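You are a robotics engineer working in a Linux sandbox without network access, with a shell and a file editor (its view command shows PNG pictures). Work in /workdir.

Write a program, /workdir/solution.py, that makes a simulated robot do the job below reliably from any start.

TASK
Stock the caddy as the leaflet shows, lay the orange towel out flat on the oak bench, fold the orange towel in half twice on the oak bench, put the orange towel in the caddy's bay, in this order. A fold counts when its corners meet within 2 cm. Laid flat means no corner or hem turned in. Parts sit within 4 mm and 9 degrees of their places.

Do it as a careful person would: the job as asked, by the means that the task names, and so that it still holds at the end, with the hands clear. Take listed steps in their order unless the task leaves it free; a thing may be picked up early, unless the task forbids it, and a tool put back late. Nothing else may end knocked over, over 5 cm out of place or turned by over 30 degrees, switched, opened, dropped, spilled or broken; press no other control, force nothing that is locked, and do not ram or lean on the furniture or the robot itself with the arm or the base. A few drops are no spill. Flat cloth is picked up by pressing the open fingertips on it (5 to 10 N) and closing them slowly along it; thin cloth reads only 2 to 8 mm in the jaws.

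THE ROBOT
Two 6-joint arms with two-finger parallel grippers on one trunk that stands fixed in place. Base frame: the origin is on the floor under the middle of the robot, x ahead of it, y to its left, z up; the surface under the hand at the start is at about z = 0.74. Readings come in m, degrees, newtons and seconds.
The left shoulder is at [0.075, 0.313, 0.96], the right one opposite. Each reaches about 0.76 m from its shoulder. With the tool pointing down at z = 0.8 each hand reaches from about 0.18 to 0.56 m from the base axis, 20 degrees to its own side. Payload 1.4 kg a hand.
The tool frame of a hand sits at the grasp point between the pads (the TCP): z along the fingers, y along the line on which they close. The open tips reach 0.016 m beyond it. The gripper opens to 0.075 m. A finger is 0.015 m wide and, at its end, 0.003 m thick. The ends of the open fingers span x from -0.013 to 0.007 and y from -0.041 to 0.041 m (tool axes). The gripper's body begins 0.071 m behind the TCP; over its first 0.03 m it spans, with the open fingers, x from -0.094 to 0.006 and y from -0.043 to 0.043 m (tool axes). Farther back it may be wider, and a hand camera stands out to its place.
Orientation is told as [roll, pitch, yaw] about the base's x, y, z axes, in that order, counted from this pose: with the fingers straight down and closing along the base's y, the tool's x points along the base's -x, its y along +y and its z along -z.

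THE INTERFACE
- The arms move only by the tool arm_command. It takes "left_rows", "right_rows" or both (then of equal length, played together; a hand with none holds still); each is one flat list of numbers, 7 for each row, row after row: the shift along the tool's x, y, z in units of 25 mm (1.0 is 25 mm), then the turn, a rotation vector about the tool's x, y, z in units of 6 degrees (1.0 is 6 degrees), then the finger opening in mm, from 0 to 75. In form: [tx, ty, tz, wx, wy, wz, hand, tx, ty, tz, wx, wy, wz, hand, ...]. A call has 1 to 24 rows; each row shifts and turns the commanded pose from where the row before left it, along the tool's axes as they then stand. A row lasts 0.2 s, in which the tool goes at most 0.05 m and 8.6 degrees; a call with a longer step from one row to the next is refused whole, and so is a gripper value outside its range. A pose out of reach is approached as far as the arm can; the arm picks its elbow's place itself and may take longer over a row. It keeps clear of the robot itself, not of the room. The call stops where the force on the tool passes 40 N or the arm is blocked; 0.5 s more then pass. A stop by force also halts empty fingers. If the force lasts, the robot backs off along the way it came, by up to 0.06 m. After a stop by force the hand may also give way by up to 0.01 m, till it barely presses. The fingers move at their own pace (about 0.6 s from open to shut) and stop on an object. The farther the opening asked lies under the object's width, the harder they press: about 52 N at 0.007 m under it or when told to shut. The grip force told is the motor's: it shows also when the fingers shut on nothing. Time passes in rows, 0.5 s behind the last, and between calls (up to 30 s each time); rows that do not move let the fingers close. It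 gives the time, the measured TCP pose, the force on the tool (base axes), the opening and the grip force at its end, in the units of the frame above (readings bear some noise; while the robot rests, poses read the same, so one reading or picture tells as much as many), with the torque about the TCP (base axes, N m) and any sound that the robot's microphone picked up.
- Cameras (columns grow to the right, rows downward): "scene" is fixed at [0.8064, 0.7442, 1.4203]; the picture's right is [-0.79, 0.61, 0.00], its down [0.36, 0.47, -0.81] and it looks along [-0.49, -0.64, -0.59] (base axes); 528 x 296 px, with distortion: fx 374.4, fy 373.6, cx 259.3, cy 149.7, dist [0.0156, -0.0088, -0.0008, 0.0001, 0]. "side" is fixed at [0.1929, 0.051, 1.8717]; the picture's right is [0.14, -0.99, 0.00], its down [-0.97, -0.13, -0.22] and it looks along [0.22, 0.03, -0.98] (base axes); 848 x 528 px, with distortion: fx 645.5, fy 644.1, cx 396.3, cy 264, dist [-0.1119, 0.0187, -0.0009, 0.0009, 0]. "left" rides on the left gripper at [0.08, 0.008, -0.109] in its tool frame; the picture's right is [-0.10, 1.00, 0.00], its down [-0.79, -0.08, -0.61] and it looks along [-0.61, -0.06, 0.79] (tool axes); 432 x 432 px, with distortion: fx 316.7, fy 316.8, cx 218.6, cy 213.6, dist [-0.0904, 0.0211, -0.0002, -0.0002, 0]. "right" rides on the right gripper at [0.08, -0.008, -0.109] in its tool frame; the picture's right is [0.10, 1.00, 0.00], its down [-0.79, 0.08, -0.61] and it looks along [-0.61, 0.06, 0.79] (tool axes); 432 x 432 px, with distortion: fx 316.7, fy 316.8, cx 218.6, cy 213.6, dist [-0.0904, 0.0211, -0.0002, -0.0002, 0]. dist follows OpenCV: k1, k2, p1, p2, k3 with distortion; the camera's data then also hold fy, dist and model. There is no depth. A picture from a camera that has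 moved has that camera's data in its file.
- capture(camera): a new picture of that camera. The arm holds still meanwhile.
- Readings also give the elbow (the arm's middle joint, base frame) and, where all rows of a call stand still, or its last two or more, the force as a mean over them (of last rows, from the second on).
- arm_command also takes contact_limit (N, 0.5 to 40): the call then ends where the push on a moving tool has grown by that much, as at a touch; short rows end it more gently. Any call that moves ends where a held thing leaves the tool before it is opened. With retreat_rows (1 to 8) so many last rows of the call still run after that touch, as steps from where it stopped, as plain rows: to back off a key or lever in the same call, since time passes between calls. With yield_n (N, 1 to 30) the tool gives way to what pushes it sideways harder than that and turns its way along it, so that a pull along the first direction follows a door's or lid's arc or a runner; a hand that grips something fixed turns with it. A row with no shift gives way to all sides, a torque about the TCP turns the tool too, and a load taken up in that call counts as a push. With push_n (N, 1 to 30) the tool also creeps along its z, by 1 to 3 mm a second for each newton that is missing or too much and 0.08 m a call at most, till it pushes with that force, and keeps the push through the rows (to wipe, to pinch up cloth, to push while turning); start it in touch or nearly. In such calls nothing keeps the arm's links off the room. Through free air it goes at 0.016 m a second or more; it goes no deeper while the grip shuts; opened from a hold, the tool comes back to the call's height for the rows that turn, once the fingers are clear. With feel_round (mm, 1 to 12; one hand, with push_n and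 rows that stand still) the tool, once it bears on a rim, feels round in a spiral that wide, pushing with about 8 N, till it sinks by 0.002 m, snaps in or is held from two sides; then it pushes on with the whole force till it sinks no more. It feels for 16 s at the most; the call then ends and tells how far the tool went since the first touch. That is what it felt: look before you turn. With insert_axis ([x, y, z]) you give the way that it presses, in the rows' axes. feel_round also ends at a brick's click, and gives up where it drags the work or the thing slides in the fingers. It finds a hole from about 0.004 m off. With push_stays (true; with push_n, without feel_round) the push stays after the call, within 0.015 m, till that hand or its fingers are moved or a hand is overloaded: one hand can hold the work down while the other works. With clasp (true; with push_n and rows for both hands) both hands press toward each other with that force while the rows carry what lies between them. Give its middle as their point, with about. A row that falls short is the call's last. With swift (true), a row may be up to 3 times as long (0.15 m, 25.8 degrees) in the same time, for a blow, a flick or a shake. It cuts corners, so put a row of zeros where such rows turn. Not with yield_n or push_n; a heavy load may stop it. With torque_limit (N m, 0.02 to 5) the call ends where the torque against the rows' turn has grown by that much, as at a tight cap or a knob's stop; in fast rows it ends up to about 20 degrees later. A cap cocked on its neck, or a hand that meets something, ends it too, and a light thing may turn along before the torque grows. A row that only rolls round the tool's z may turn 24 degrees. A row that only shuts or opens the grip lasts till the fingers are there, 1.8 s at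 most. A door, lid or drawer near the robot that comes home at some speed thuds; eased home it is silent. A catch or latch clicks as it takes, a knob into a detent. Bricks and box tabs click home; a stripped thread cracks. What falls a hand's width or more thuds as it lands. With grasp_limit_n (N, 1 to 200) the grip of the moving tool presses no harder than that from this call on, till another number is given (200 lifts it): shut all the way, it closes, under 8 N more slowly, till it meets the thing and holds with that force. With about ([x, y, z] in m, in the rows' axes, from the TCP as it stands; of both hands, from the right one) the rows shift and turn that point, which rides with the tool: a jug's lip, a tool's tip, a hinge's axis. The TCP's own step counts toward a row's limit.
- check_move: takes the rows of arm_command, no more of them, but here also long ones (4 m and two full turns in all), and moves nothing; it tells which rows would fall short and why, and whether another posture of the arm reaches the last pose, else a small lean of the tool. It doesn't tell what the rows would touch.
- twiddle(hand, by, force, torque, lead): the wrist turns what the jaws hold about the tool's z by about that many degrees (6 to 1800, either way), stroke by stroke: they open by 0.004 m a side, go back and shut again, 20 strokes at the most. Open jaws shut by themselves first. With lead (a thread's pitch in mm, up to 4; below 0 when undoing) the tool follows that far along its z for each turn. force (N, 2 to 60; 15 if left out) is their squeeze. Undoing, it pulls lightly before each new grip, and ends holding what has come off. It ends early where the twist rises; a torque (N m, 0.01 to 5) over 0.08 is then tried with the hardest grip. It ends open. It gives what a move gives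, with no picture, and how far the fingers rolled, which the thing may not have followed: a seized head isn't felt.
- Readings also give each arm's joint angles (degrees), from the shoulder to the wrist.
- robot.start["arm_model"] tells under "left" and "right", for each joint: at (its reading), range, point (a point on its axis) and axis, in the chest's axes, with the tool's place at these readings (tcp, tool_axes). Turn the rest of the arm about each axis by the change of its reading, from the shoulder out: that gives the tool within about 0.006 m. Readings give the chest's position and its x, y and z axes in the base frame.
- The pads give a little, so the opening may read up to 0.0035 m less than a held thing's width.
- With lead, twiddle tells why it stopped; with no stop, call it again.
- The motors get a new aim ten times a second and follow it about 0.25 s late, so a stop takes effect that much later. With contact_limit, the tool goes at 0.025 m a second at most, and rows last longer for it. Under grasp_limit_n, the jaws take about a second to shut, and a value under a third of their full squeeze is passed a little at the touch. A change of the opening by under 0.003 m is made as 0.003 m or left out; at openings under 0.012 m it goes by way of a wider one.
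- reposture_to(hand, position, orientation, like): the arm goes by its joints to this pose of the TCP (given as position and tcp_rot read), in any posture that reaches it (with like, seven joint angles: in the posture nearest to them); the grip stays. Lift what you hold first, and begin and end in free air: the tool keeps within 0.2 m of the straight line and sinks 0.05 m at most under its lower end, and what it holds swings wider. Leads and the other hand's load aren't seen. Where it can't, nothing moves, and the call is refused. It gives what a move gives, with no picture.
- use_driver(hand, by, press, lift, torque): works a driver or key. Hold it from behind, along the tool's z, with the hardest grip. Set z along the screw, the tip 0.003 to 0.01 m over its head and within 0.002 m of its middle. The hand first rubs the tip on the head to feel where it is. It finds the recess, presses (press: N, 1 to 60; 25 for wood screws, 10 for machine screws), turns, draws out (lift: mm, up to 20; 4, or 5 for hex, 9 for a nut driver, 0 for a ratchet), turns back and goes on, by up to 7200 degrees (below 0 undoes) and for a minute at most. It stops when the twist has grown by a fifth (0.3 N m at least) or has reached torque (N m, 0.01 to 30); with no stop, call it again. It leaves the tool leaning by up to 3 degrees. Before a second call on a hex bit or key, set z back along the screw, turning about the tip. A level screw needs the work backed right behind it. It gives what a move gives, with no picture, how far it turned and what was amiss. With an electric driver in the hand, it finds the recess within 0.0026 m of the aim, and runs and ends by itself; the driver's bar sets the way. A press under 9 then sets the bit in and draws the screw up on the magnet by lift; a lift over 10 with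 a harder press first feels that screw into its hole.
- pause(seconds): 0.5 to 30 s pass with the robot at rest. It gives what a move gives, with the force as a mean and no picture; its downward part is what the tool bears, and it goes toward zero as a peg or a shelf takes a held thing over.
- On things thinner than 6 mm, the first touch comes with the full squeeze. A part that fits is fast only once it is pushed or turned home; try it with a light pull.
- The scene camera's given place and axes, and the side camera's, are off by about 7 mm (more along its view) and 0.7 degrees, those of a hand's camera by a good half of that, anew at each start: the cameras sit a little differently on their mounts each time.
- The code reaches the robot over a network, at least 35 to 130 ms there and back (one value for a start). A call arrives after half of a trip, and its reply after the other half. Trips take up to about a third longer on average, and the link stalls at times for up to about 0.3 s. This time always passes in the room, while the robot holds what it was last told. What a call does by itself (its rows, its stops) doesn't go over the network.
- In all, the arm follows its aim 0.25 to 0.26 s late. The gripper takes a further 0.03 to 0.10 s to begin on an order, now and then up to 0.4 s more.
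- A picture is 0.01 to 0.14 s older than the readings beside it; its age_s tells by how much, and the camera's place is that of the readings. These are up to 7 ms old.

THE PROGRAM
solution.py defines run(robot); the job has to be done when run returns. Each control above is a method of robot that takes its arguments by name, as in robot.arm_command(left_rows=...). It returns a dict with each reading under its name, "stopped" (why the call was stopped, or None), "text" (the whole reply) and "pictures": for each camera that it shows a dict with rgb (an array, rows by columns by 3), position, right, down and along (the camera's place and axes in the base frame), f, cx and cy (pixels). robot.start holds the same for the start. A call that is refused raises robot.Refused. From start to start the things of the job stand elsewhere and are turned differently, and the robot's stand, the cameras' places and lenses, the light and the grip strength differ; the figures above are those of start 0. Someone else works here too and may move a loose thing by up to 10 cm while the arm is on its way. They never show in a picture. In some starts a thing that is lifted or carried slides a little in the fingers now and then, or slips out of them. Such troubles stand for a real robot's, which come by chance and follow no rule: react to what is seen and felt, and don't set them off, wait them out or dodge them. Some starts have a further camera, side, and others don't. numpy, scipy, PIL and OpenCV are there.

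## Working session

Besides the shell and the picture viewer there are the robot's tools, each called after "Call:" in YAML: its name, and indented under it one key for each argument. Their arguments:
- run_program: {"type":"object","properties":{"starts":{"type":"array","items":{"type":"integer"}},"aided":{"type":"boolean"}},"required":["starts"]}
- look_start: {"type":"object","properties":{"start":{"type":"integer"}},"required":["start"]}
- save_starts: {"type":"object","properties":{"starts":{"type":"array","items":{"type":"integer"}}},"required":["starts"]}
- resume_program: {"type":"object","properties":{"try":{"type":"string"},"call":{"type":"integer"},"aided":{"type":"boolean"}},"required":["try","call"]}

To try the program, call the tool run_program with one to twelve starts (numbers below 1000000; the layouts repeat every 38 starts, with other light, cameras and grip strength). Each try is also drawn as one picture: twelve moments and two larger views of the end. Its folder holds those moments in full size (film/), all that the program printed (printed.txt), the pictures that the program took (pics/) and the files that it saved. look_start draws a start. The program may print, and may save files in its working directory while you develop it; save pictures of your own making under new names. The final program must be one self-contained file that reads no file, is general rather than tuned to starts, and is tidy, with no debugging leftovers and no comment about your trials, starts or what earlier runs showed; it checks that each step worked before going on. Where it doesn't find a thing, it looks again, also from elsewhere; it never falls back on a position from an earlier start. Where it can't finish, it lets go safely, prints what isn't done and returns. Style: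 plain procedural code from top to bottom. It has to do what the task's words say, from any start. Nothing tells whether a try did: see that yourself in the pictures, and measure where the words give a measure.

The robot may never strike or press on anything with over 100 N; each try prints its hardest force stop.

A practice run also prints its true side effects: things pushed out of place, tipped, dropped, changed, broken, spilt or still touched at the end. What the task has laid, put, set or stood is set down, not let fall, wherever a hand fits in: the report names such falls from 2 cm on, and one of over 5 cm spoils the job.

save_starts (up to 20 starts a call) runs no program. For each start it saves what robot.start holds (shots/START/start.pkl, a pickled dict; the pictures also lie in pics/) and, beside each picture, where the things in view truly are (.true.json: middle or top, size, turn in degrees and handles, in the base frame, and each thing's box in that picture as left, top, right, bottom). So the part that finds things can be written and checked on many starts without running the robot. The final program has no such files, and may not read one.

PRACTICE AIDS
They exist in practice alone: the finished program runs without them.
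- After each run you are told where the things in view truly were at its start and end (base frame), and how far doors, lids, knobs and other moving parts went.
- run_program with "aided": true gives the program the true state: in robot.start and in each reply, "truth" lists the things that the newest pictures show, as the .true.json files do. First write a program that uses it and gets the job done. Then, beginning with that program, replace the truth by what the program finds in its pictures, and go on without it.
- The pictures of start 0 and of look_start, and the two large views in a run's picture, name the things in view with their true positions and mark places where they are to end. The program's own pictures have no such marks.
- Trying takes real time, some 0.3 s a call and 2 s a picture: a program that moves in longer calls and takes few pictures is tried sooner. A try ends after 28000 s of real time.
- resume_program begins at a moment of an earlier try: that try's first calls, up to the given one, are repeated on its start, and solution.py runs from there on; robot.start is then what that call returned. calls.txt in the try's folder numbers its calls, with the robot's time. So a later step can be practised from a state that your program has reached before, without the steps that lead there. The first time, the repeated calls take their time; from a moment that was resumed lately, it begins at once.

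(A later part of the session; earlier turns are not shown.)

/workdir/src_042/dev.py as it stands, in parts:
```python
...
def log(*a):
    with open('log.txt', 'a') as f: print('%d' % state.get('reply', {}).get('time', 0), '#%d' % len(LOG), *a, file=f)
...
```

```bash
cd /workdir; for s in 237 265; do echo == $s; grep -nE "fold2|holds|down |edge |PACKET|STRIP|CORNERS|TOWEL (down|seen|2)|closed|pressed|guard|body" runs/042_start$s/log.txt | awk '/STRIP/{c=22} c-->0' | cut -c1-250 | head -50; done
```

```text
== 237
892:933 #119 STRIP [11.2, 21.9] {'r': [320.8, -108.5], 'l': [317.2, 197.7]}
893:933 #119 fold2 0.054 [(5.1, 'left', array([ 0.357,  0.182,  0.744,  1.449, 12.   , -7.958])), (3.8, 'right', array([ 0.361,  0.183,  0.744, 13.449, 36.   , -7.958]))]
905:946 #119 pressed left [ 1.  -0.4  0.   0.4 -0.5  0.2] [-0.9, 0.4, 14.4] 
907:950 #119 closed left [  1.3 -17.4   0.1   1.3  -1.3   2.3] [-1.2, 5.0, 15.6] 0.0083 scoop 0 
909:952 #119 holds {'left': array([ 0.35882429,  0.15485001,  0.74304579,  1.44865132, 12.        , -7.95774715])}
916:957 #120 edge 15 15 0.0001
917:957 #120 edge 16 14 0.0035
918:957 #120 edge 0 0 
919:957 #120 edge 0 0 
923:959 #121 edge 16 16 0.0006
924:959 #121 edge 8 4 0.0065
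925:959 #121 edge 16 16 0.001
926:959 #121 edge 16 14 0.014
929:961 #121 down left [ 0.3651 -0.071   0.7681  1.4076 35.9686 21.5018] [ 0.364  -0.0726  0.767   1.4487 36.     21.    ] [-0.004  -0.0018  0.    ]
930:961 #121 TOWEL down [[332, -58, 785], [319, -106, 747], [325, -109, 756], [313, -87, 778]] 0.25 0.817 
949:982 #125 TOWEL seen [[319, -100, 763], [318, -107, 744], [324, -111, 751], [316, -107, 759]] 0.27 0.775 
954:986 #126 CORNERS right 0.764 11 [[325.4, -101.6], [316.7, -108.1], [316.7, -108.1], [315.7, -107.1], [312.0, -113.6]] [-0.036, -0.999, 0.0] true[[319, -100, 763], [318, -107, 744], [324, -111, 751], [316, -107, 759]]
955:986 #126 PACKET 15.5 [array([ 319.1, -115.8])] True
974:1006 #127 pressed right [-2.4 -2.1 -1.8  0.2 -1.  -0.7] [0.6, 1.2, 11.6] 
976:1012 #127 closed right [ 1.2 23.8 -2.8 -1.2 -1.4 19. ] [-0.9, -5.4, 17.1] 0.0149 scoop 32 
999:1037 #131 TOWEL seen [[317, -96, 762], [314, -103, 744], [325, -111, 749], [316, -107, 757]] 0.27 0.767 
1004:1040 #132 CORNERS right 0.764 14 [[319.1, -94.6], [317.2, -109.0], [317.2, -109.0], [315.9, -107.4], [308.3, -110.7]] [-0.168, -0.986, 0.0] true[[317, -96, 762], [314, -103, 744], [325, -111, 749], [316, -107, 757]]
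1386:1435 #163 STRIP [12.7, 15.2] {'r': [311.0, -111.7], 'l': [301.0, 199.2]}
1387:1435 #163 fold2 0.054 [(5.1, 'left', array([ 0.345,  0.182,  0.744,  1.021, 12.   , -7.958])), (3.0, 'right', array([ 0.367,  0.184,  0.744, 13.021, 36.   , -7.958]))]
1399:1448 #163 pressed left [ 2.9  3.8  0.6  1.1 -0.5 -0.9] [-0.6, -2.2, 13.3] stops so far: 2, the hardest at 45 N
1401:1457 #163 closed left [ 3.1 -8.5  0.7  2.6 -1.3  0.7] [-1.9, 2.9, 14.8] 0.0089 scoop 0 stops so far: 2, the hardest at 45 N
1403:1459 #163 holds {'left': array([ 0.34800657,  0.15878835,  0.7436391 ,  1.02109649, 12.        , -7.95774715])}
1410:1465 #164 edge 14 14 -0.0053
1411:1465 #164 edge 16 16 0.0008
1412:1465 #164 edge 0 0 
1413:1465 #164 edge 0 0 
1417:1467 #165 edge 16 16 0.0008
1418:1467 #165 edge 6 6 0.0055
1419:1467 #165 edge 15 11 -0.0019
1420:1467 #165 edge 16 11 0.0121
1426:1471 #165 down left [ 0.3449 -0.0662  0.7682  1.0757 29.8966 21.5402] [ 0.3452 -0.0667  0.7676  1.0211 30.     21.    ] [-0.006  0.006  0.   ]
1427:1471 #165 TOWEL down [[289, -97, 741], [313, -54, 790], [306, -90, 779], [300, -101, 763]] 0.27 0.8 
1446:1494 #169 TOWEL seen [[289, -96, 741], [294, -78, 762], [313, -112, 755], [299, -101, 761]] 0.27 0.777 
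1448:1494 #169 PACKET 99 [array([ 300.2, -109.1])] False
1464:1510 #173 TOWEL seen [[289, -96, 741], [294, -78, 762], [313, -112, 755], [299, -101, 761]] 0.27 0.777 
1484:1528 #173 pressed right [-1.3 -0.8  4.9  0.1 -1.1 -0.1] [-1.4, -0.7, 9.1] stops so far: 2, the hardest at 45 N
1486:1534 #173 closed right [-5.4 -0.3  5.3  1.1 -2.   0.7] [-0.9, -0.6, 11.3] 0.0076 scoop 0 stops so far: 2, the hardest at 45 N
1518:1572 #177 TOWEL seen [[351, 186, 743], [413, -81, 743], [435, -114, 743], [443, 116, 743]] 0.39 0.785 
1533:1585 #177 pressed left [ 5.8 -5.9  0.7  0.3  1.  -0.5] [-1.4, 1.8, 10.8] stops so far: 2, the hardest at 45 N
1804:1846 #195 STRIP [10.1, 26.5] {'r': [321.3, -101.6], 'l': [329.0, 212.8]}
1820:1860 #199 TOWEL seen [[310, 197, 752], [317, 213, 743], [315, -100, 743], [312, -105, 758]] 0.51 0.763 
1841:1878 #199 pressed left [ 2.6 -1.8  2.8 -0.9  0.6 -0.5] [0.8, -0.2, 9.0] stops so far: 2, the hardest at 45 N
1843:1882 #199 closed left [ 2.7 -3.6  2.6 -0.6  0.8 -1.7] [1.0, -1.4, 7.5] 0.004 scoop 0 stops so far: 2, the hardest at 45 N
1858:1896 #199 pressed right [-2.2  0.1  3.   0.3 -0.8 -0.1] [1.6, 0.0, 8.5] stops so far: 2, the hardest at 45 N
1860:1900 #199 closed right [-3.8 -0.4  2.6  0.7 -0.9 -0.2] [1.1, 0.0, 8.1] 0.0 scoop 0 stops so far: 2, the hardest at 45 N
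== 265
779:876 #109 STRIP [11.5, 15.2] {'r': [347.2, -130.8], 'l': [325.7, 181.8]}
780:876 #109 fold2 0.054 [(4.9, 'left', array([ 0.367,  0.161,  0.744,  4.27 , 12.   , -7.958])), (5.0, 'right', array([ 0.367,  0.161,  0.744,  4.27 , 36.   , -7.958]))]
799:900 #109 pressed right [ 4.3  9.1  3.8 -1.6  2.   1.7] [0.0, -0.8, 12.2] head pan, tilt: [-0.2, 64.4]
801:905 #109 closed right [ 3.7 -2.9  4.1 -1.   2.2  4.2] [0.8, 4.2, 8.9] 0.0078 scoop 0 head pan, tilt: [-0.2, 64.4]
803:906 #109 holds {'right': array([ 0.37291191,  0.1435315 ,  0.746     ,  4.27039643, 36.        , -7.95774715])}
810:913 #110 edge 16 16 -0.0087
811:913 #110 edge 16 16 0.0029
812:913 #110 edge 16 12 -0.0037
813:913 #110 edge 2 1 -0.0075
817:915 #111 edge 16 16 0.0033
818:915 #111 edge 16 10 0.0029
819:915 #111 edge 16 15 -0.0028
820:915 #111 edge 2 1 -0.0005
825:919 #111 down right [ 0.3926 -0.0756  0.7689  4.9252 17.8608 34.9664] [ 0.3938 -0.0763  0.77    4.2704 18.     35.    ] [0.0049 0.0122 0.    ]
826:919 #111 TOWEL down [[358, -66, 789], [338, -110, 743], [345, -113, 749], [370, -91, 799]] 0.25 0.803 
847:946 #115 TOWEL seen [[349, -123, 772], [338, -112, 743], [346, -115, 748], [384, -150, 761]] 0.26 0.793 
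849:946 #115 PACKET 99 [array([ 351.6, -118.1])] False
865:962 #119 TOWEL seen [[349, -123, 772], [338, -112, 743], [346, -115, 748], [384, -150, 761]] 0.26 0.793 
886:983 #119 pressed right [-0.9 -0.4  7.1  0.1  0.  -0.6] [1.4, 0.0, 10.9] head pan, tilt: [-0.2, 64.4]
888:988 #119 closed right [-4.   2.6  7.5  0.8 -0.2  0.2] [0.2, 0.1, 12.6] 0.0092 scoop 0 head pan, tilt: [-0.2, 64.4]
920:1027 #123 TOWEL seen [[403, -108, 749], [339, 160, 766], [417, -94, 747], [438, -130, 745]] 0.36 0.784 
938:1043 #123 pressed left [ 0.4  1.6  1.2 -0.5 -1.1  0.3] [-1.0, -0.6, 8.7] head pan, tilt: [-0.2, 64.4]
1310:1415 #145 STRIP [5.4, 14.8] {'r': [327.4, -96.6], 'l': [349.7, 213.3]}
1311:1415 #145 fold2 0.054 [(5.7, 'left', array([ 0.386,  0.193,  0.744, -3.919, 12.   , -7.958])), (-45.4, 'right', array([ 0.39 ,  0.193,  0.744,  8.081, 42.   , -7.958]))]
1322:1428 #145 pressed left [ 0.2  3.8 -1.6 -0.  -0.6  1.6] [0.0, -1.3, 13.0] head pan, tilt: [-0.2, 64.4]
1324:1437 #145 closed left [ -1.5 -12.4  -0.6   0.5  -1.    4.2] [-0.6, 2.5, 14.0] 0.0075 scoop 0 head pan, tilt: [-0.2, 64.4]
1326:1438 #145 holds {'left': array([ 0.38433372,  0.16966196,  0.74135709, -3.91915703, 12.        , -7.95774715])}
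1333:1444 #146 edge 16 16 -0.0087
1334:1444 #146 edge 16 11 -0.0077
1335:1444 #146 edge 9 9 -0.0025
1336:1444 #146 edge 9 9 -0.0009
1340:1446 #147 edge 16 16 0.0022
1341:1446 #147 edge 7 3 -0.0118
1342:1446 #147 edge 16 13 -0.0027
1343:1446 #147 edge 15 14 0.0015
1346:1448 #147 down left [ 0.359  -0.0509  0.7641 -3.7648 35.9259 34.5763] [ 0.3588 -0.0492  0.7654 -3.9192 36.     35.    ] [-0.0074  0.0122  0.    ]
1347:1448 #147 TOWEL down [[319, -83, 743], [327, -49, 778], [315, -74, 779], [317, -84, 748]] 0.24 0.822 
1366:1470 #151 TOWEL seen [[318, -83, 743], [313, -88, 769], [329, -110, 756], [317, -84, 748]] 0.27 0.78 
1371:1474 #152 CORNERS right 0.764 33 [[332.4, -104.6], [324.8, -109.6], [326.6, -111.4], [309.8, -83.2], [312.9, -103.9]] [-0.118, -0.993, 0.0] true[[318, -83, 743], [313, -88, 769], [329, -110, 756], [317, -84, 748]]
1372:1474 #152 PACKET 32.8 [array([317. , -86.9])] True
1390:1493 #156 TOWEL seen [[318, -83, 743], [313, -88, 769], [329, -110, 756], [317, -84, 748]] 0.27 0.78 
1412:1518 #156 pressed left [ 0.5  1.1  5.7 -0.6  0.3  1.7] [1.3, -1.9, 10.9] head pan, tilt: [-0.2, 64.4]
1414:1527 #156 closed left [ 7.6  5.7  6.4 -0.9  0.4  4.8] [0.7, 0.3, 10.6] 0.0066 scoop 0 head pan, tilt: [-0.2, 64.4]
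1444:1560 #160 TOWEL seen [[341, -73, 744], [344, 236, 743], [357, 225, 756], [332, -88, 746]] 0.51 0.767 
1667:1785 #174 STRIP [12.0, 23.6] {'r': [299.8, -74.5], 'l': [331.7, 236.1]}
1683:1801 #178 TOWEL seen [[301, -82, 755], [325, 211, 758], [326, 231, 743], [293, -78, 739]] 0.51 0.762 
1699:1815 #178 pressed left [-0.2 -0.1  3.  -0.2 -0.3  0. ] [1.7, -0.4, 8.8] head pan, tilt: [-0.2, 64.4]
1703:1827 #178 closed left [ 0.2 -3.2  1.9 -1.2  0.6 -0. ] [-1.1, 0.0, 12.4] 0.002 scoop 0 head pan, tilt: [-0.2, 64.4]
1721:1845 #178 pressed left [ 0.1  1.2  2.2  0.2 -0.4  0.2] [-0.1, -0.1, 8.0] head pan, tilt: [-0.2, 64.4]
1723:1849 #178 closed left [ 0.8  3.9  2.2  0.7 -0.6  1.2] [-0.4, 0.5, 8.3] 0.0026 scoop 0 head pan, tilt: [-0.2, 64.4]
```

```bash
cd /workdir; cat t85.py; python t85.py 042 2>&1 | cut -c1-220 | head -60
```

```text
import sys,re,glob,json,numpy as np
np.set_printoptions(suppress=True,linewidth=200)
def C(l): return np.array(json.loads(re.search(r'\[\[.*?\]\]',l).group(0)))
for run in sys.argv[1:]:
  for f in sorted(glob.glob('runs/%s_start*/log.txt'%run)):
    st=None; last=None; w2=None
    for l in open(f):
        w=l.split()
        if len(w)<3: continue
        if w[2]=='fold2': st='f2'
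        elif w[2]=='stow' and l.count('[')>=3:
            st='stow'; before=last; ws=[]
            v=re.findall(r'\[(.*?)\]',l); hold=np.array(v[0].split(),float); way=np.array(v[1].split(),float); end=np.array(v[2].split(),float); mid=[]
        elif w[2]=='move' and st=='f2' and w[5]=='t': w2=re.findall(r'\] ([\d.]+)',l)[-1] if float(re.findall(r'\] ([\d.]+)',l)[-1])<20 else w2
        elif w[2]=='move' and st=='stow':
            x=float(re.findall(r'\] (-?[\d.]+)',l)[-1])
            if x<32: ws.append(x)
        elif w[2]=='PINCH' and st=='stow': mid.append('X')
        elif w[2]=='TOWEL' and w[3] in('seen','end'):
            last=C(l)
            if st=='stow':
                turn=0 if mid else np.radians(end[3]-hold[3])
                R=np.array([[np.cos(turn),np.sin(turn)],[-np.sin(turn),np.cos(turn)]])
                o=np.argsort(before[:,2]); b=before[o,:2]; a=last[o,:2]@R.T
                S=lambda c:np.linalg.norm(c[:,None]-c[None],axis=2).max()
                b=b-b.mean(0); a=a-a.mean(0)
                print(f[5:8],f[14:17].strip('/l'),''.join(mid) or ' ','yaw%4d'%hold[3],'w2',w2,'%2d>%3d'%(S(b),S(a)),'dx',(a-b)[:,0].round().astype(int),'dy',(a-b)[:,1].round().astype(int),'y0',b[:,1].round().astype(int),'z',last[o,2]-740,ws[:9])
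            st=None
042 230 X yaw  -2 w2 7.3 16> 15 dx [ 7  0  0 -6] dy [-1 -2  3  0] y0 [ 6  1 -9  3] z [ 3  3 18 24] [14.9, 13.5, 12.5]
042 230 X yaw   0 w2 7.3 15> 14 dx [ 0 -4  2  3] dy [-1  0  1  1] y0 [-1  5 -6  3] z [ 5  3 17 25] [14.9, 12.9]
042 230   yaw   3 w2 7.3 14> 17 dx [-9  4  1  4] dy [ 1 -5  5  0] y0 [ 4 -2 -6  4] z [ 9  9 21 26] [15.8, 14.9, 14.9, 14.9, 14.5]
042 230 X yaw  -2 w2 12.2 19> 24 dx [ 2  1  0 -3] dy [ 0 -2  2  1] y0 [ 0 -4 -6 10] z [ 4  6  8 18] [20.1, 14.5, 12.5]
042 232 X yaw   0 w2 8.7 13> 15 dx [ 3  3 -1 -6] dy [ 7 -1 -2 -3] y0 [ 0 -4 -4  8] z [ 3 10 13 25] [10.4, 9.8]
042 232 X yaw  11 w2 8.7 15> 15 dx [-1 -3  1  4] dy [ 1 -1  0 -1] y0 [ 7 -5 -6  5] z [ 3  9 13 24] [21.6, 13.2, 10.6]
042 232   yaw  19 w2 8.7 15> 19 dx [  4   4   2 -10] dy [-2 -2  2  2] y0 [ 8 -6 -6  4] z [ 9 17 21 32] [18.2, 13.4, 12.0, 11.8, 11.2, 11.2]
042 237 X yaw  -2 w2 7.6 12> 17 dx [-3  2  1 -1] dy [ 2 -2 -2  2] y0 [-1 -5 -1  6] z [ 4  9 17 22] [14.9, 12.5]
042 237 X yaw  -9 w2 7.6 17> 16 dx [ 2 -2 -1  1] dy [ 1  0 -1  1] y0 [ 1 -7 -3  8] z [ 4  8 15 20] [14.9, 13.2, 12.2]
042 237   yaw -15 w2 7.6 16> 13 dx [ 1 -2  0  1] dy [ 4  2 -3 -3] y0 [ 2 -7 -4  9] z [ 9 14 21 26] [14.5, 14.5, 13.5, 13.2, 12.9, 12.9]
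042 239   yaw  -4 w2 7.0 10> 32 dx [ 17   6  -9 -15] dy [  8  -1   3 -10] y0 [ 3  1 -7  3] z [ 3 20 27 37] [27.0, 27.0, 27.3, 27.0, 26.7, 26.5, 26.5]
042 239 X yaw   0 w2 13.2 15> 29 dx [13 -2 -4 -7] dy [ 4 -3 -1  0] y0 [ 0 -2 -7  8] z [ 3  3 10 21] [20.3, 13.8, 10.5]
042 239   yaw   3 w2 13.2 29> 35 dx [ 21 -14  -1  -6] dy [-4 -7  3  7] y0 [-5  4 -8  8] z [10  9 31 35] [19.7, 13.0, 12.4, 12.2, 11.9, 11.9]
042 242 X yaw  -5 w2 8.6 13> 11 dx [ 2  5 -3 -4] dy [ 2 -6  2  2] y0 [-5  5 -4  3] z [ 3  9 13 25] [15.8, 11.9]
042 242   yaw  -6 w2 8.6 11>235 dx [120 -51 -30 -39] dy [-101   -2   35   69] y0 [-3  0 -1  5] z [  9 -20  -6  -9] [27.1, 27.4, 27.4, 27.1, 26.7, 26.7, 26.7, 26.7]
042 247 X yaw   0 w2 6.7 14> 16 dx [ 6 -2 -2 -2] dy [-2 -2  0  4] y0 [ 6 -3 -7  4] z [ 3  8 14 20] [10.9, 10.2]
042 249 X yaw  -1 w2 6.0 13> 16 dx [ 7 -4  0 -3] dy [ 1 -5  1  2] y0 [-1  0 -6  6] z [ 3  9 15 23] [16.5, 12.6, 9.3]
042 249 X yaw   0 w2 6.0 16> 18 dx [ 0  1  0 -2] dy [0 0 0 0] y0 [ 0 -4 -4  8] z [ 3  8 14 26] [19.2, 13.2, 12.6]
042 249   yaw   0 w2 6.0 18> 24 dx [-6  4 -1  3] dy [ 2 -6  4  0] y0 [ 1 -5 -4  8] z [ 9 18 20 32] [19.5, 15.0, 13.5, 13.2, 13.2, 13.2]
042 249 X yaw  -4 w2 6.9 18> 18 dx [ 0  2 -2 -2] dy [ 2  0 -2  0] y0 [ 5 -4 -3  2] z [ 3  7 16 23] [22.8, 14.4, 12.6]
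042 249 X yaw  -1 w2 6.9 18> 18 dx [ 0  0 -2  2] dy [ 2 -1  1 -1] y0 [ 6 -4 -4  2] z [ 3  8 17 23] [30.0, 14.7, 12.6]
042 249   yaw  -5 w2 6.9 18> 16 dx [ 2  2 -2 -1] dy [ 0 -1 -1  2] y0 [ 8 -5 -4  0] z [24 12 31 39] [19.8, 14.7, 13.8, 13.5, 13.5, 13.5]
042 256   yaw   0 w2 6.2 17> 37 dx [-13  -6  11   9] dy [10 -4 -4 -2] y0 [ 4 -4 -8  8] z [50 27 21 39] [29.9, 30.2, 30.2, 30.2, 29.8, 29.6, 29.6]
042 256   yaw   0 w2 7.0 14> 32 dx [ 4  4 -2 -6] dy [ -4 -11   7   7] y0 [ 2 -5 -5  7] z [ 9  9 23 32] [15.5, 13.8, 13.7, 12.7, 12.2]
```

```bash
cd /workdir; python t56.py 042 | cut -c1-600
```

```text
229 1 
230 2 @641 0.39 0.85 0.99 @852 F1(8,26) s[13,27] |no| 0.52 OS th 0.84 1.0 @1166 F1(7,16) s[6,18] F2(16) p[17.9] x S(15) p[9.5] x S(14) p[10.6] END(17) p[9.1] FORCED |no| 0.26 DO 0.37 0.37 0.63 0.91 0.9 0.95 x 0.93 0.94 1.0 @2250 F1(8,17) s[8,21] F2(19) p[18.1] x S(24) p[18.9] x
232 4 @681 0.42 0.84 1.0 @907 F1(6,21) s[18,21] |no| 0.52 OS 0.83 0.93 1.0 x 1.0 0.98 1.0 1.0 @1620 F1(5,24) s[11,29] |no| 0.51 OS x 0.97 1.0 @1945 PD F1(297,313) F1(5,18) s[6,22] F2(13) p[19.6] x S(15) p[16.3] x S(15) p[16.7] END(20) p[8.6]
234 6 @556 0.38 0.81 0.88 x 0.88 x 0.88 0.84 0.96 x 0.93 0.88 0.81 x 0.79 0.89 x 0.9 0.92 x 0.88 0.86 PD 0.91 0.89 0.9 0.98 @2159 |no|
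237 9 @624 0.41 0.98 0.98 @843 F1(6,16) s[11,21] F2(12) p[15.5] x S(17) p[14.5] x S(16) p[14.5] END(13) p[26.6] FORCED |no| 0.26 DO 0.48 0.99 @1335 F1(11,15) s[12,15] F2(38) p[99.0] |no| 0.27 DO 0.39 0.52 0.99 @1746 F1(5,17) s[10,26] |no| 0.51 OS x 0.71 0.97 1.0 @2149 F1(9,21) s[9,23] |no| 0.52 OS x th th 0.98 @2442
239 11 @634 0.38 0.82 x 0.82 0.97 1.0 @1032 F1(1,12) s[14,14] F2(10) p[12.0] Sh(10) p[14.1] PD END(32) FORCED |no| 0.26 DO 0.51 OS 0.62 0.95 1.0 @1654 F1(13,14) s[14,21] F2(15) p[19.5] Sh(15) p[18.1] x S(29) p[17.5] END(35) |no| 0.27 DO 0.37 0.81 0.97 x 0.97 @2348 F1(15,18) s[17,20]
242 14 @588 0.39 0.85 0.94 x 0.94 x 0.94 0.97 x 0.93 0.82 0.86 0.98 x 0.94 0.97 @1558 F1(11,21) s[16,21] F2(13) p[14.7] x S(11) p[11.8] PD END(235) |no| 0.29 DO 0.29 DO 0.31 DO 0.38 0.75 0.94 1.0 @2369 F1(18,20) s[23,21] |no| 0.5 OS x x
247 19 @550 0.38 0.75 0.97 x 0.98 @848 F1(10,30) |no| 0.51 OS 0.98 x 0.98 @1114 F1(7,18) s[14,18] F2(18) p[20.2] |no| 0.28 DO 0.44 0.52 0.52 0.78 x 0.78 x 0.76 PD 0.77 x 0.77 PD 0.61 0.96 x 0.95 0.97 @2268 F1(15,15) s[18,15] F2(14) p[15.2] x S(16) p[18.6] x
249 21 @615 0.4 0.93 0.97 1.0 @924 F1(10,21) |no| 0.51 OS 0.98 @1133 F1(8,16) s[11,17] F2(13) p[18.3] x S(16) p[18.1] x S(18) p[20.0] END(24) p[25.8] FORCED |no| 0.26 DO 0.38 0.71 0.99 x 0.97 0.92 0.95 1.0 @2112 F1(11,18) s[14,22] F2(18) p[15.9] x S(18) p[15.1] x S(18) p[15.0] END(16) p[19.2]
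256 28 @628 0.38 0.89 x 0.9 0.99 @919 F1(8,14) s[16,18] F2(17) p[20.0] END(37) FORCED |no| 0.28 DO 0.48 OS 0.97 1.0 @1429 F1(1,17) s[10,16] F2(17) p[22.5] |no| 0.27 DO 0.51 OS 0.99 @1768 F1(10,19) s[12,23] |no| 0.53 OS 0.9 0.99 @2081 F1(5,14) s[10,16] F2(14) p[18.5] END(32) p[99.0] |no| 0.28 DO 0.29 DO 0.24 DO
263 35 @596 0.4 0.91 0.94 x 0.94 0.9 0.99 1.0 1.0 @1276 PD F1(56,78) |no| 0.52 OS 0.41 0.88 0.86 x 0.87 x 0.87 0.94 x 0.93 1.0 @2084 F1(21,41) |no| 0.47 OS PD 0.24 DO 0.36 0.51
265 37 @621 0.4 0.97 @776 F1(8,14) s[11,15] F2(59) p[99.0] |no| 0.26 DO 0.36 0.48 0.92 1.0 @1307 F1(1,13) s[5,14] F2(29) p[32.8] |no| 0.27 DO 0.51 OS x 0.99 @1687 F1(8,20) s[12,23] |no| 0.51 OS x th 0.98 0.88 0.9 0.95 1.0 @2316 F1(19,30) |no| 0.5 OS x
```

```bash
cd /workdir; cat > t86.py <<'E'
import sys,re,glob,json,numpy as np
np.set_printoptions(suppress=True,linewidth=200)
def C(l): return np.array(json.loads(re.search(r'\[\[.*?\]\]',l).group(0)))
A=[]
for run in sys.argv[1:]:
  for f in sorted(glob.glob('runs/%s_start*/log.txt'%run)):
    st=None
    for l in open(f):
        w=l.split()
        if len(w)<3: continue
        if w[2]=='fold2': st='f2'; plans=re.findall(r"\((-?[\d.]+), '(\w+)'",l)
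        elif w[2]=='holds' and st=='f2': hand=w[3][2]; tilt=float(re.findall(r'\[(.*?)\]',l)[0].split(',')[4]); mv=None
        elif w[2]=='down' and st=='f2':
            v=re.findall(r'\[(.*?)\]',l); dn=np.array(v[0].split(),float); mv=np.array(v[2].split(),float)*1000
        elif w[2]=='TOWEL' and w[3]=='seen' and st=='f2':
            c=C(l); st=None
            if mv is None: continue
            o=np.argsort(c[:,2]); b=c[o,:2]-c[o,:2][:2].mean(0)
            S=np.linalg.norm(b[:,None]-b[None],axis=2).max()
            print(f[5:8],f[14:17].strip('/l'),hand,'x%d'%c[:,0].mean(),'tilt %d>%d lean %d'%(tilt,dn[4],dn[5]),'S%3d'%S,'x',b[:,0].round().astype(int),'y',b[:,1].round().astype(int),'moved',mv[:2].round())
            if S<25: A.append(b)
print(np.mean(A,0).T.round(1),np.std(A,0).T.round(1))
E
python t86.py 042; python t86.py 041
```

```text
042 230 l x261 tilt 12>6 lean 11 S 16 x [ 1 -1  8  2] y [  2  -2 -12   0] moved [-3.  2.]
042 230 l x228 tilt -6>-6 lean 11 S 19 x [ -4   4  -6 -10] y [ 2 -2 -4 12] moved [-4.  1.]
042 232 l x338 tilt 12>29 lean 34 S 13 x [-1  1 -5  2] y [ 2 -2 -2 10] moved [-5.  0.]
042 237 l x319 tilt 12>35 lean 21 S 12 x [-3  3 -5 -2] y [ 2 -2  2  9] moved [-4. -2.]
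042 237 l x298 tilt 12>29 lean 21 S 38 x [-12  12  -2  -7] y [ 8 -8  3 26] moved [-6.  6.]
042 239 l x234 tilt 6>0 lean 0 S 10 x [0 0 6 4] y [ 1 -1 -8  0] moved [-5.  3.]
042 239 l x256 tilt 0>0 lean 10 S 15 x [ 7 -7  3  0] y [ 0  0 -6  8] moved [-2.  4.]
042 242 l x245 tilt 12>0 lean 10 S 13 x [-2  2  0  8] y [-5  5 -4  3] moved [2. 2.]
042 247 l x274 tilt 12>12 lean 10 S 18 x [-2  2  6 -4] y [ 3 -3 -9  6] moved [-5.  1.]
042 247 l x272 tilt 12>18 lean 20 S 14 x [-3  3  4 -2] y [ 4 -4 -8  2] moved [-5.  4.]
042 249 l x246 tilt 6>0 lean 10 S 13 x [-4  4  0 -7] y [ 0  0 -6  6] moved [-1.  3.]
042 249 l x268 tilt 0>18 lean 21 S 18 x [-4  4 14  8] y [ 4 -4 -4  2] moved [7. 8.]
042 256 l x224 tilt -6>-5 lean 11 S 17 x [0 0 2 1] y [ 4 -4 -8  8] moved [-1.  5.]
042 256 l x264 tilt 0>0 lean 10 S 17 x [0 0 4 2] y [ 0  0 -6 10] moved [-4.  7.]
042 256 l x266 tilt 6>6 lean 10 S 14 x [-2  2 -9 -1] y [ 4 -4 -4  8] moved [-8.  5.]
042 265 r x354 tilt 36>17 lean 34 S 59 x [-4  4 42  7] y [  2  -2 -36 -10] moved [ 5. 12.]
042 265 l x319 tilt 12>35 lean 34 S 29 x [ 0  0 12 -4] y [  0   0 -26  -4] moved [-7. 12.]
[[-1.1  1.1  1.6  0.1]
 [ 1.7 -1.7 -5.7  6.1]] [[2.7 2.7 5.9 5.1]
 [2.4 2.4 3.5 4. ]]
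041 190 l x254 tilt 12>0 lean 21 S 29 x [-6  6  2 19] y [  0   0   1 -15] moved [-1.  3.]
041 190 l x270 tilt 12>11 lean 21 S 20 x [ 1 -1 -4 -3] y [-3  3  0 17] moved [-2.  7.]
041 193 l x214 tilt -6>-6 lean 11 S 16 x [-1  1 -5 -5] y [ 2 -2 -4 12] moved [-5.  7.]
041 203 l x253 tilt -6>-6 lean 10 S 18 x [ 3 -3 14  7] y [  2  -2 -10   4] moved [-0.  6.]
041 203 l x229 tilt -6>-5 lean 10 S 17 x [0 0 4 8] y [  0   0 -10   8] moved [-1.  6.]
041 206 l x200 tilt 12>-12 lean 21 S 35 x [-1  1  8 15] y [ -1   1 -20  15] moved [-5. 34.]
041 208 l x261 tilt 12>5 lean 10 S 13 x [0 0 3 2] y [ 3 -3 -6  7] moved [-6.  8.]
041 210 l x320 tilt 12>12 lean 34 S 29 x [ 0  0  1 -5] y [-4  4 -9 20] moved [-6. 12.]
041 212 l x270 tilt 12>12 lean 21 S 19 x [ 8 -8  6  2] y [ -2   2 -11   8] moved [-5.  3.]
[[ 2.  -2.   3.   1.7]
 [ 0.4 -0.4 -6.6  9.2]] [[3.1 3.1 6.4 4.6]
 [2.2 2.2 3.9 4.3]]
```

```bash
cd /workdir; grep -h "other arm" runs/042_start*/log.txt | cut -c1-330 | head -8; for s in 234; do grep -E " pair | cloth |other arm|PINCH|PUT|span|draw" runs/042_start$s/log.txt | awk '{ if ($3=="span") last=$0; else { if (last) print substr(last,1,50); last=""; print substr($0,1,170) } }' | sed -n 1,75p; done
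```

```text
1319 #143 move r 26  [0.3867 0.1594 0.8126] [ 44.9 -47.6  21.8] 49.6 out of reach right hand out of reach, approached as far as the arm can: row 22 (row 22: the arm would meet the other arm; short by 0.013 m and 1.0 degrees)
1320 #143 move r 11  [0.3865 0.1595 0.8127] [ 44.8 -47.5  39.9] 49.6 out of reach right hand out of reach, approached as far as the arm can: row 1 (row 1: the arm would meet the other arm; short by 0.014 m and 1.0 degrees)
1382 #147 move r 26  [0.3896 0.1665 0.8078] [ 41.2 -32.7  16.9] 59.4 out of reach right hand out of reach, approached as far as the arm can: row 23 (row 23: the arm would meet the other arm; short by 0.024 m and 2.0 degrees)
794 #101 move r 28  [0.3155 0.2296 0.8076] [ 48.9 -36.9  16.7] 49.9 out of reach right hand out of reach, approached as far as the arm can: row 24 (row 24: the arm would meet the other arm; short by 0.011 m and 1.0 degrees)
795 #101 move r 10  [0.3102 0.2377 0.8009] [ 43.6 -28.8  28. ] 49.9 out of reach right hand out of reach, approached as far as the arm can: row 2 (row 2: the arm would meet the other arm; short by 0.006 m and 1.0 degrees)
804 #101 move l 7  [0.5119 0.2252 0.7826] [  0.1  -2.7 -34.8] 49.9 out of reach right hand out of reach, approached as far as the arm can: row 3 (row 3: the arm would meet the other arm; short by 0.006 m and 0.0 degrees)
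804 #101 move r 7  [0.2835 0.2638 0.7896] [ -1.3   4.9 -45.1] 49.9 out of reach right hand out of reach, approached as far as the arm can: row 3 (row 3: the arm would meet the other arm; short by 0.006 m and 0.0 degrees)
858 #105 move r 29  [0.3818 0.1339 0.8599] [ 109.7 -124.1   68.6] 60.1 out of reach right hand out of reach, approached as far as the arm can: row 20 (row 20: the arm would meet the other arm; short by 0.023 m and 2.0 degrees)
605 #93 cloth 0.376 0 [0.439 0.118 0.743]
605 #93 pair 11.0 [0.558 0.014] [0.5   0.239] 2.7 {'l': [0.492, 0.203, 32.43, 12.0], 'r': [0.522, 0.05, 11.43, 42.0]}
658 #93 span 0.164 0.1478 0.0037 0.004
691 #97 cloth 0.851 0 [0.38  0.14  0.743]
691 #97 pair 5.3 [0.547 0.271] [0.24  0.277] -0.4 {'l': [0.517, 0.249, -103.227, 12.0], 'r': [0.272, 0.259, 70.773, 30.0]}
691 #97 pair 5.8 [0.24  0.277] [ 0.249 -0.04 ] 4.4 {'l': [0.248, 0.243, -10.447, -12.0], 'r': [0.253, -0.004, -1.447, -12.0]}
735 #97 span 0.248 0.2269 0.0037 0.0044
767 #101 cloth 0.908 0 [0.366 0.126 0.743]
767 #101 pair 6.9 [0.549 0.235] [0.234 0.29 ] -1.4 {'l': [0.509, 0.229, -111.809, 12.0], 'r': [0.268, 0.272, 77.191, 36.0]}
794 #101 move r 28  [0.3155 0.2296 0.8076] [ 48.9 -36.9  16.7] 49.9 out of reach right hand out of reach, approached as far as the arm can: row 24 (row 24: the arm would 
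795 #101 move r 10  [0.3102 0.2377 0.8009] [ 43.6 -28.8  28. ] 49.9 out of reach right hand out of reach, approached as far as the arm can: row 2 (row 2: the arm would me
800 #101 PINCH FAILED [0.0499, 0.0499]
804 #101 move l 7  [0.5119 0.2252 0.7826] [  0.1  -2.7 -34.8] 49.9 out of reach right hand out of reach, approached as far as the arm can: row 3 (row 3: the arm would mee
804 #101 move r 7  [0.2835 0.2638 0.7896] [ -1.3   4.9 -45.1] 49.9 out of reach right hand out of reach, approached as far as the arm can: row 3 (row 3: the arm would mee
829 #105 cloth 0.899 0 [0.367 0.126 0.743]
829 #105 pair 5.9 [0.544 0.233] [0.236 0.291] -1.1 {'l': [0.5, 0.225, -112.729, 12.0], 'r': [0.274, 0.261, 61.271, 30.0]}
858 #105 move r 29  [0.3818 0.1339 0.8599] [ 109.7 -124.1   68.6] 60.1 out of reach right hand out of reach, approached as far as the arm can: row 20 (row 20: the arm wou
859 #105 move r 25  [0.3808 0.1344 0.8568] [ 108.8 -123.6   83.5] 60.1 out of reach right hand out of reach, approached as far as the arm can: row 1 (row 1: the arm would
863 #105 PINCH FAILED [0.0601, 0.0601]
891 #109 cloth 0.901 0 [0.367 0.126 0.743]
891 #109 pair 10.5 [0.549 0.234] [0.235 0.292] -0.9 {'l': [0.493, 0.222, -97.435, 6.0], 'r': [0.279, 0.256, 61.565, 30.0]}
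891 #109 pair 10.4 [0.235 0.292] [ 0.221 -0.026] 3.9 {'l': [0.253, 0.24, -14.565, -12.0], 'r': [0.269, 0.006, 54.435, 12.0]}
945 #109 span 0.233 0.2087 0.0044 0.004
978 #113 cloth 0.871 0 [0.349 0.153 0.743]
978 #113 pair 6.3 [0.494 0.006] [0.503 0.292] 4.6 {'l': [0.471, 0.27, -43.836, 18.0], 'r': [0.478, 0.04, 10.164, 18.0]}
1031 #113 span 0.252 0.237 0.0031 0.004
1065 #117 cloth 0.991 0 [0.39  0.15  0.743]
1065 #117 pair 4.4 [0.266 0.332] [0.222 0.02 ] 4.0 {'l': [0.274, 0.298, -19.96, 0.0], 'r': [0.252, 0.044, 34.04, -6.0]}
1100 #117 PINCH FAILED [0.0042, 0.0]
1124 #121 cloth 0.97 0 [0.39  0.153 0.743]
1124 #121 pair 5.0 [0.268 0.33 ] [0.209 0.041] 3.4 {'l': [0.284, 0.29, -23.572, 6.0], 'r': [0.249, 0.073, -44.572, -6.0]}
1175 #121 span 0.23 0.2098 0.0048 0.0048
1208 #125 cloth 0.894 0 [0.354 0.139 0.743]
1208 #125 pair 2.7 [ 0.477 -0.03 ] [0.495 0.287] 5.5 {'l': [0.477, 0.255, -15.251, 12.0], 'r': [0.463, 0.008, 8.749, 12.0]}
1269 #125 span 0.248 0.2297 0.004 0.0066
1304 #129 cloth 0.84 0 [0.431 0.163 0.743]
1304 #129 pair 6.1 [0.299 0.317] [ 0.32  -0.008] 5.5 {'l': [0.311, 0.279, -8.199, 12.0], 'r': [0.328, 0.03, 15.801, 12.0]}
1343 #129 PINCH FAILED [0.0, 0.0051]
1372 #133 cloth 0.808 0 [0.431 0.163 0.743]
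1372 #133 pair 4.8 [0.298 0.306] [ 0.319 -0.006] 5.2 {'l': [0.312, 0.264, 6.929, 12.0], 'r': [0.333, 0.042, 15.929, 24.0]}
1419 #133 span 0.22 0.2071 0.0037 0.0042
1451 #137 cloth 0.923 0 [0.355 0.145 0.743]
1451 #137 pair 3.2 [ 0.483 -0.019] [0.495 0.299] 5.7 {'l': [0.479, 0.265, -14.186, 12.0], 'r': [0.469, 0.017, 9.814, 12.0]}
1493 #137 PINCH FAILED [0.0037, 0.0007]
1518 #141 cloth 0.925 0 [0.359 0.147 0.743]
1518 #141 pair 2.8 [ 0.495 -0.006] [0.492 0.302] 5.5 {'l': [0.472, 0.26, -11.597, 6.0], 'r': [0.473, 0.036, 12.403, 30.0]}
1570 #141 span 0.22 0.2005 0.0077 0.0068
1605 #145 cloth 0.952 0 [0.417 0.162 0.743]
1605 #145 pair 3.5 [0.277 0.324] [0.266 0.016] 4.9 {'l': [0.293, 0.29, -13.942, 0.0], 'r': [0.288, 0.046, 25.058, 6.0]}
1647 #145 PINCH FAILED [0.0044, 0.0]
1671 #149 cloth 0.914 0 [0.417 0.165 0.743]
1671 #149 pair 5.5 [0.285 0.315] [0.257 0.025] 4.1 {'l': [0.317, 0.283, -47.44, 18.0], 'r': [0.277, 0.073, -8.44, 0.0]}
1719 #149 span 0.213 0.1886 0.0051 0.0044
1752 #153 cloth 0.899 0 [0.367 0.144 0.743]
1752 #153 pair 3.7 [ 0.518 -0.002] [0.475 0.317] 5.5 {'l': [0.465, 0.279, -4.324, 12.0], 'r': [0.498, 0.03, 19.676, 18.0]}
1792 #153 PUT DOWN [0.004, 0.0]
1820 #157 cloth 0.964 0 [0.38  0.164 0.743]
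1820 #157 pair 3.8 [0.221 0.303] [ 0.253 -0.008] 3.7 {'l': [0.251, 0.283, -51.294, 0.0], 'r': [0.261, 0.03, 17.706, -6.0]}
1867 #157 span 0.25 0.2293 0.0044 0.0044
1901 #161 cloth 0.93 0 [0.37  0.136 0.743]
1901 #161 pair 3.0 [ 0.513 -0.025] [0.499 0.295] 5.6 {'l': [0.485, 0.259, -9.642, 12.0], 'r': [0.495, 0.009, 14.358, 18.0]}
1968 #161 span 0.249 0.2292 0.004 0.0033
2005 #165 cloth 0.954 0 [0.425 0.165 0.743]
2005 #165 pair 3.9 [0.259 0.285] [ 0.313 -0.022] 5.4 {'l': [0.277, 0.255, -1.898, 0.0], 'r': [0.319, 0.014, 22.102, 12.0]}
2051 #165 span 0.246 0.2145 0.0044 0.0026
2084 #169 cloth 1.019 0 [0.382 0.162 0.743]
2084 #169 pair 4.4 [0.55  0.026] [0.495 0.339] 2.6 {'l': [0.485, 0.303, -2.04, 12.0], 'r': [0.532, 0.058, -8.04, 42.0]}
```

```bash
cd /workdir; grep -hE " feel | floor red" runs/04[12]_start*/log.txt | cut -c1-200 | head -5; for f in runs/04[12]_start*/log.txt; do awk -v f=$f '/ plan right red/{on=1} on&&($3=="in"||$3=="feel"||$3=="floor"||$3=="rim"||$3=="ASIDE"){printf "%s%s%s%s%s ", $3,$4,$5,$6,$7} /STOCK red|END real/{if(on)print substr(f,6,12); on=0}' $f; done | cut -c1-420
```

```text
128 #25 feel [2.2 3.2 0.2] [-3.9, -2.5, 6.2] None the right tool went since the first touch: [0.0015, 0.0021, 0.0004]
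159 #27 feel [ 1.4  1.3 -1.1] [0.5, -1.1, 4.4] None the right tool went since the first touch: [-0.003, 0.0001, -0.0007]
189 #29 feel [ -2.1   1.6 -20.7] [-3.7, -2.6, 4.7] None the right tool went since the first touch: [-0.0017, 0.0006, 0.0002]
343 #49 floor red [  1.5   1.7 -21.8]
148 #29 feel [  1.8  -1.1 -20.7] [2.8, -0.7, 4.0] None the right tool went since the first touch: [-0.0025, -0.0011, 0.0002]
in[-1.7-0.1-6.6]9 floorred[1.51.7 041_start190
in[1.70.4-1.6] rimred2.0[0.5 feel[0.4-2.3-20.5] floorred[0.5-2.5 041_start191
in[-0.9-0.3-7.] floorred[0.4-1.1 041_start192
in[2.-1.1-8.5] floorred[2.2-1.1 041_start193
in[2.0.7-6.6] floorred[3.60.4 041_start198
in[0.10.7-8. floorred[1.90.9 041_start199
in[-0.0.8-8.9]8 floorred[0.60.8 041_start203
in[0.0.2-6.4] floorred[-0.1-0.1 041_start206
in[1.-1.2-6.7] floorred[1.1-1.2 041_start208
in[1.-0.1-7.1] floorred[3.10.6 041_start210
in[0.2-1.1-8.2] floorred[3.-0.2 041_start212
in[-0.10.2-8.5]8 floorred[2.0.2 041_start214
in[-0.5-0.22.1]9 rimred-3.1[1.4 feel[8.6-7.9-4.1] in[0.70.4-8.3] floorred[3.8-1.1 042_start229
in[-1.9-0.3-6.3]10 floorred[-0.90. 042_start230
in[-1.0.6-9.1]11 floorred[1.70.5 042_start232
in[-0.1-0.2-7.2]9 floorred[1.7-1. 042_start234
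in[4.10.2-0.7] rimred-0.8[5.1 in[2.50.5-7.1] floorred[4.90.2 042_start237
in[0.80.1-0.5] rimred0.8[-0.80.9 feel[-0.80.9-0.6][-1.0, in[2.11.3-0.1] rimred-0.5[3. feel[6.8-1.70.6] in[-0.0.30.3]6 rimred-0.6[0.60.2 feel[0.70.3-2. in[1.71.3-7.8] floorred[1.91. 042_start239
in[0.5-0.1-8.5] floorred[1.8-0.2 042_start242
in[1.3-0.4-7.8] floorred[2.-0.7 042_start247
in[-1.0.1-8.5]6 floorred[2.1. 042_start249
in[0.2-0.1-9.2] floorred[0.6-0.3 042_start256
in[2.62.7-6.9] floorred[3.22.9 042_start263
in[0.80.-7.9] floorred[3.4-0.4 042_start265
```

```bash
cd /workdir; grep -h " floor " runs/0{38,41,42}_start*/log.txt | python -c "
import sys,re,collections,numpy as np
D=collections.defaultdict(list)
for l in sys.stdin:
    D[l.split()[3]].append(float(re.search(r'\[(.*?)\]',l).group(1).split()[2]))
for k,v in D.items(): print(k,len(v),np.round(sorted(v)[-5:],1),np.round(np.median(v),1),min(v))
"; grep -n "def begin" -A16 src/*.py | cut -c1-220; head -20 src/kin.py; cat prof.py | cut -c1-200; grep -c "#dev" src/*.py; grep -n "log(\|snap(\|mark(" src/{kin,cam,see,see2,cal,bench,move,survey,stock,towel,job}.py | grep -v "#dev"
```

```text
yellow 36 [-20.8 -20.7 -20.1 -19.9 -19.9] -22.8 -29.5
white 36 [-21.3 -21.3 -20.8 -20.5 -19.8] -22.1 -23.9
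red 36 [-20.5 -19.8 -19.7 -19.7 -13.6] -21.8 -25.6
blue 35 [-19.9 -19.2 -18.9 -16.6 -13.2] -21.7 -23.0
pink 35 [-20.9 -20.3 -20.2 -16.7  -7.6] -23.7 -35.8
purple 34 [-22.2 -22.1 -21.8 -21.5 -21. ] -23.0 -24.4
green 33 [-22.2 -22.1 -21.9 -21.8 -20.6] -22.9 -25.9
src/devmotion.py:11:def begin(robot):
src/devmotion.py-12-    S.robot = robot; S.last = robot.start
src/devmotion.py-13-    S.cmd = {h: measured(h) for h in OTHER}; S.grip = {h: 75 for h in OTHER}
src/devmotion.py-14-def rows_for(hand, poses, grip):
src/devmotion.py-15-    p, R = S.cmd[hand]; rows = []
src/devmotion.py-16-    for p2, R2 in poses:
src/devmotion.py-17-        rows += list(R.T @ (p2 - p) / 0.025) + list(np.degrees(rotvec(R.T @ R2)) / 6) + [grip]
src/devmotion.py-18-        p, R = p2, R2
src/devmotion.py-19-    S.cmd[hand] = (p, R)
src/devmotion.py-20-    return [float(v) for v in rows]
src/devmotion.py-21-def line(a, b, step=0.04, turn=8.0):
src/devmotion.py-22-    w = rotvec(a[1].T @ b[1])
src/devmotion.py-23-    n = max(1, math.ceil(max(np.linalg.norm(b[0] - a[0]) / step, math.degrees(np.linalg.norm(w)) / turn)))
src/devmotion.py-24-    return [(a[0] + (b[0] - a[0]) * k / n, a[1] @ rot(w * k / n)) for k in range(1, n + 1)]
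src/devmotion.py-25-def go(hand, p, R, grip=None, step=0.04, **kw):
src/devmotion.py-26-    if grip is not None: S.grip[hand] = grip
src/devmotion.py-27-    poses = line(S.cmd[hand], (np.array(p, float), R), step)
--
src/survey.py:193:def begin(robot):
src/survey.py-194-    state.clear()
src/survey.py-195-    state.update(robot=robot, reply=robot.start, things={}, sightings=[], tips={}, mount={}, slack=4.0, berth=0.06,
src/survey.py-196-                 unknowns={hand: np.zeros(UNKNOWNS) for hand in OTHER}, gains={hand: np.ones(3) for hand in OTHER},
src/survey.py-197-                 way={hand: np.zeros(6) for hand in OTHER}, loose={hand: np.zeros(6) for hand in OTHER}, touches={hand: [] for hand in OTHER},
src/survey.py-198-                 stocked=[], refused={hand: [] for hand in OTHER}, grip={hand: 75.0 for hand in OTHER}, held={hand: None for hand in OTHER})
src/survey.py-199-    state["aim"] = {hand: read_pose(hand) for hand in OTHER}
src/survey.py-200-    for hand, (p, R) in state["aim"].items():
src/survey.py-201-        camera = view_of(robot.start["pictures"][hand])
src/survey.py-202-        state["mount"][hand] = (camera["t"] - p) @ R, R.T @ camera["R"]
import functools
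import math
import re
import numpy as np
import cv2
from scipy.spatial.transform import Rotation
from scipy import ndimage

# ---------------------------------------------------------------- geometry of the robot

BENCH_Z = 0.74
UP = np.array([0.0, 0.0, 1.0])
TOOL_DOWN = np.diag([-1.0, 1.0, -1.0])
ARM_BASE = {"left": np.array([0.06, 0.3, 0.96]), "right": np.array([0.06, -0.3, 0.96])}
OTHER = {"left": "right", "right": "left"}
SHOULDER_OUT, UPPER_ARM, FOREARM, FOREARM_BEND = 0.02, 0.264, 0.2523, 13.76
WRIST_LINK, WRIST_TO_TCP = 0.0736, np.array([0.044, 0.0, 0.1667])
JOINT_LOW = np.array([-140.0, -80.0, 37.0, -86.0, 10.0, -113.0])
JOINT_HIGH = np.array([140.0, 110.0, 165.0, 86.0, 170.0, 113.0])

    "yellow": [(0, 10, "yellow"), (4, 11.3, "yellow"), (63, 12, "yellow"), (77, 11.6, None), (102.2, 16.2, "black"), (108, 9.7, "black"), (108, 0, "black")],
    "white": [(0, 14.5, None), (34.2, 14.9, None), (62.2, 15, "teal"), (64, 15.8, None), (86, 15.9, "white"), (86, 0, "white")],
    "red": [(0, 19, "red"), (25.7, 20.5, "red"), (40.9, 24.4, "red"), (56.8, 24.9, "red"), (73.5, 20.4, "red"), (82.7, 13, "red"), (89.6, 5.5, "red"), (128, 2, "black"), (128, 0, "black")],
    "blue": [(0, 16, "blue"), (3, 17.5, "blue"), (34.7, 17.8, "blue"), (70.8, 17.8, None), (83.9, 17.7, "blue"), (93.9, 11.6, "blue"), (96.8, 10.4, "blue"), (128, 10.2, "white"), (128, 0, "white")],
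    "pink": [(0, 7.5, "pink"), (4, 9, "pink"), (29.9, 10.1, "pink"), (59.6, 10.5, "pink"), (65.7, 7, "pink"), (65.7, 0, "pink")],
    "purple": [(0, 12, "purple"), (3, 13, "purple"), (29.9, 13.4, "purple"), (49.8, 13.5, None), (52.6, 13.4, "purple"), (58.4, 8.5, "purple"), (69.4, 7.9, "purple"), (84, 3.4, "purple"), (84, 0, "pur
    "green": [(0, 23, "green"), (3, 24.3, "green"), (39, 25, "green"), (39.5, 25.8, "green"), (56, 25.8, "green"), (56, 0, "green")],
src/bench.py:0
src/cal.py:0
src/cam.py:0
src/dev.py:0
src/devmore.py:0
src/devmotion.py:0
src/job.py:15
src/kin.py:0
src/move.py:4
src/see.py:0
src/see2.py:0
src/stock.py:18
src/survey.py:1
src/towel.py:42
src/see.py:34:    warm, deep = np.log(red / green), np.log(green / blue)
src/towel.py:12:    shade = np.log(cv2.GaussianBlur(view["colour"][..., :2].sum(-1), (0, 0), 1.0) + 20)
src/towel.py:169:    score = corner_score(cv2.GaussianBlur(sample(np.log(view["colour"][..., :2].sum(-1) + 20), pixels), (0, 0), 1.2), inside)[60:, 60:]
```

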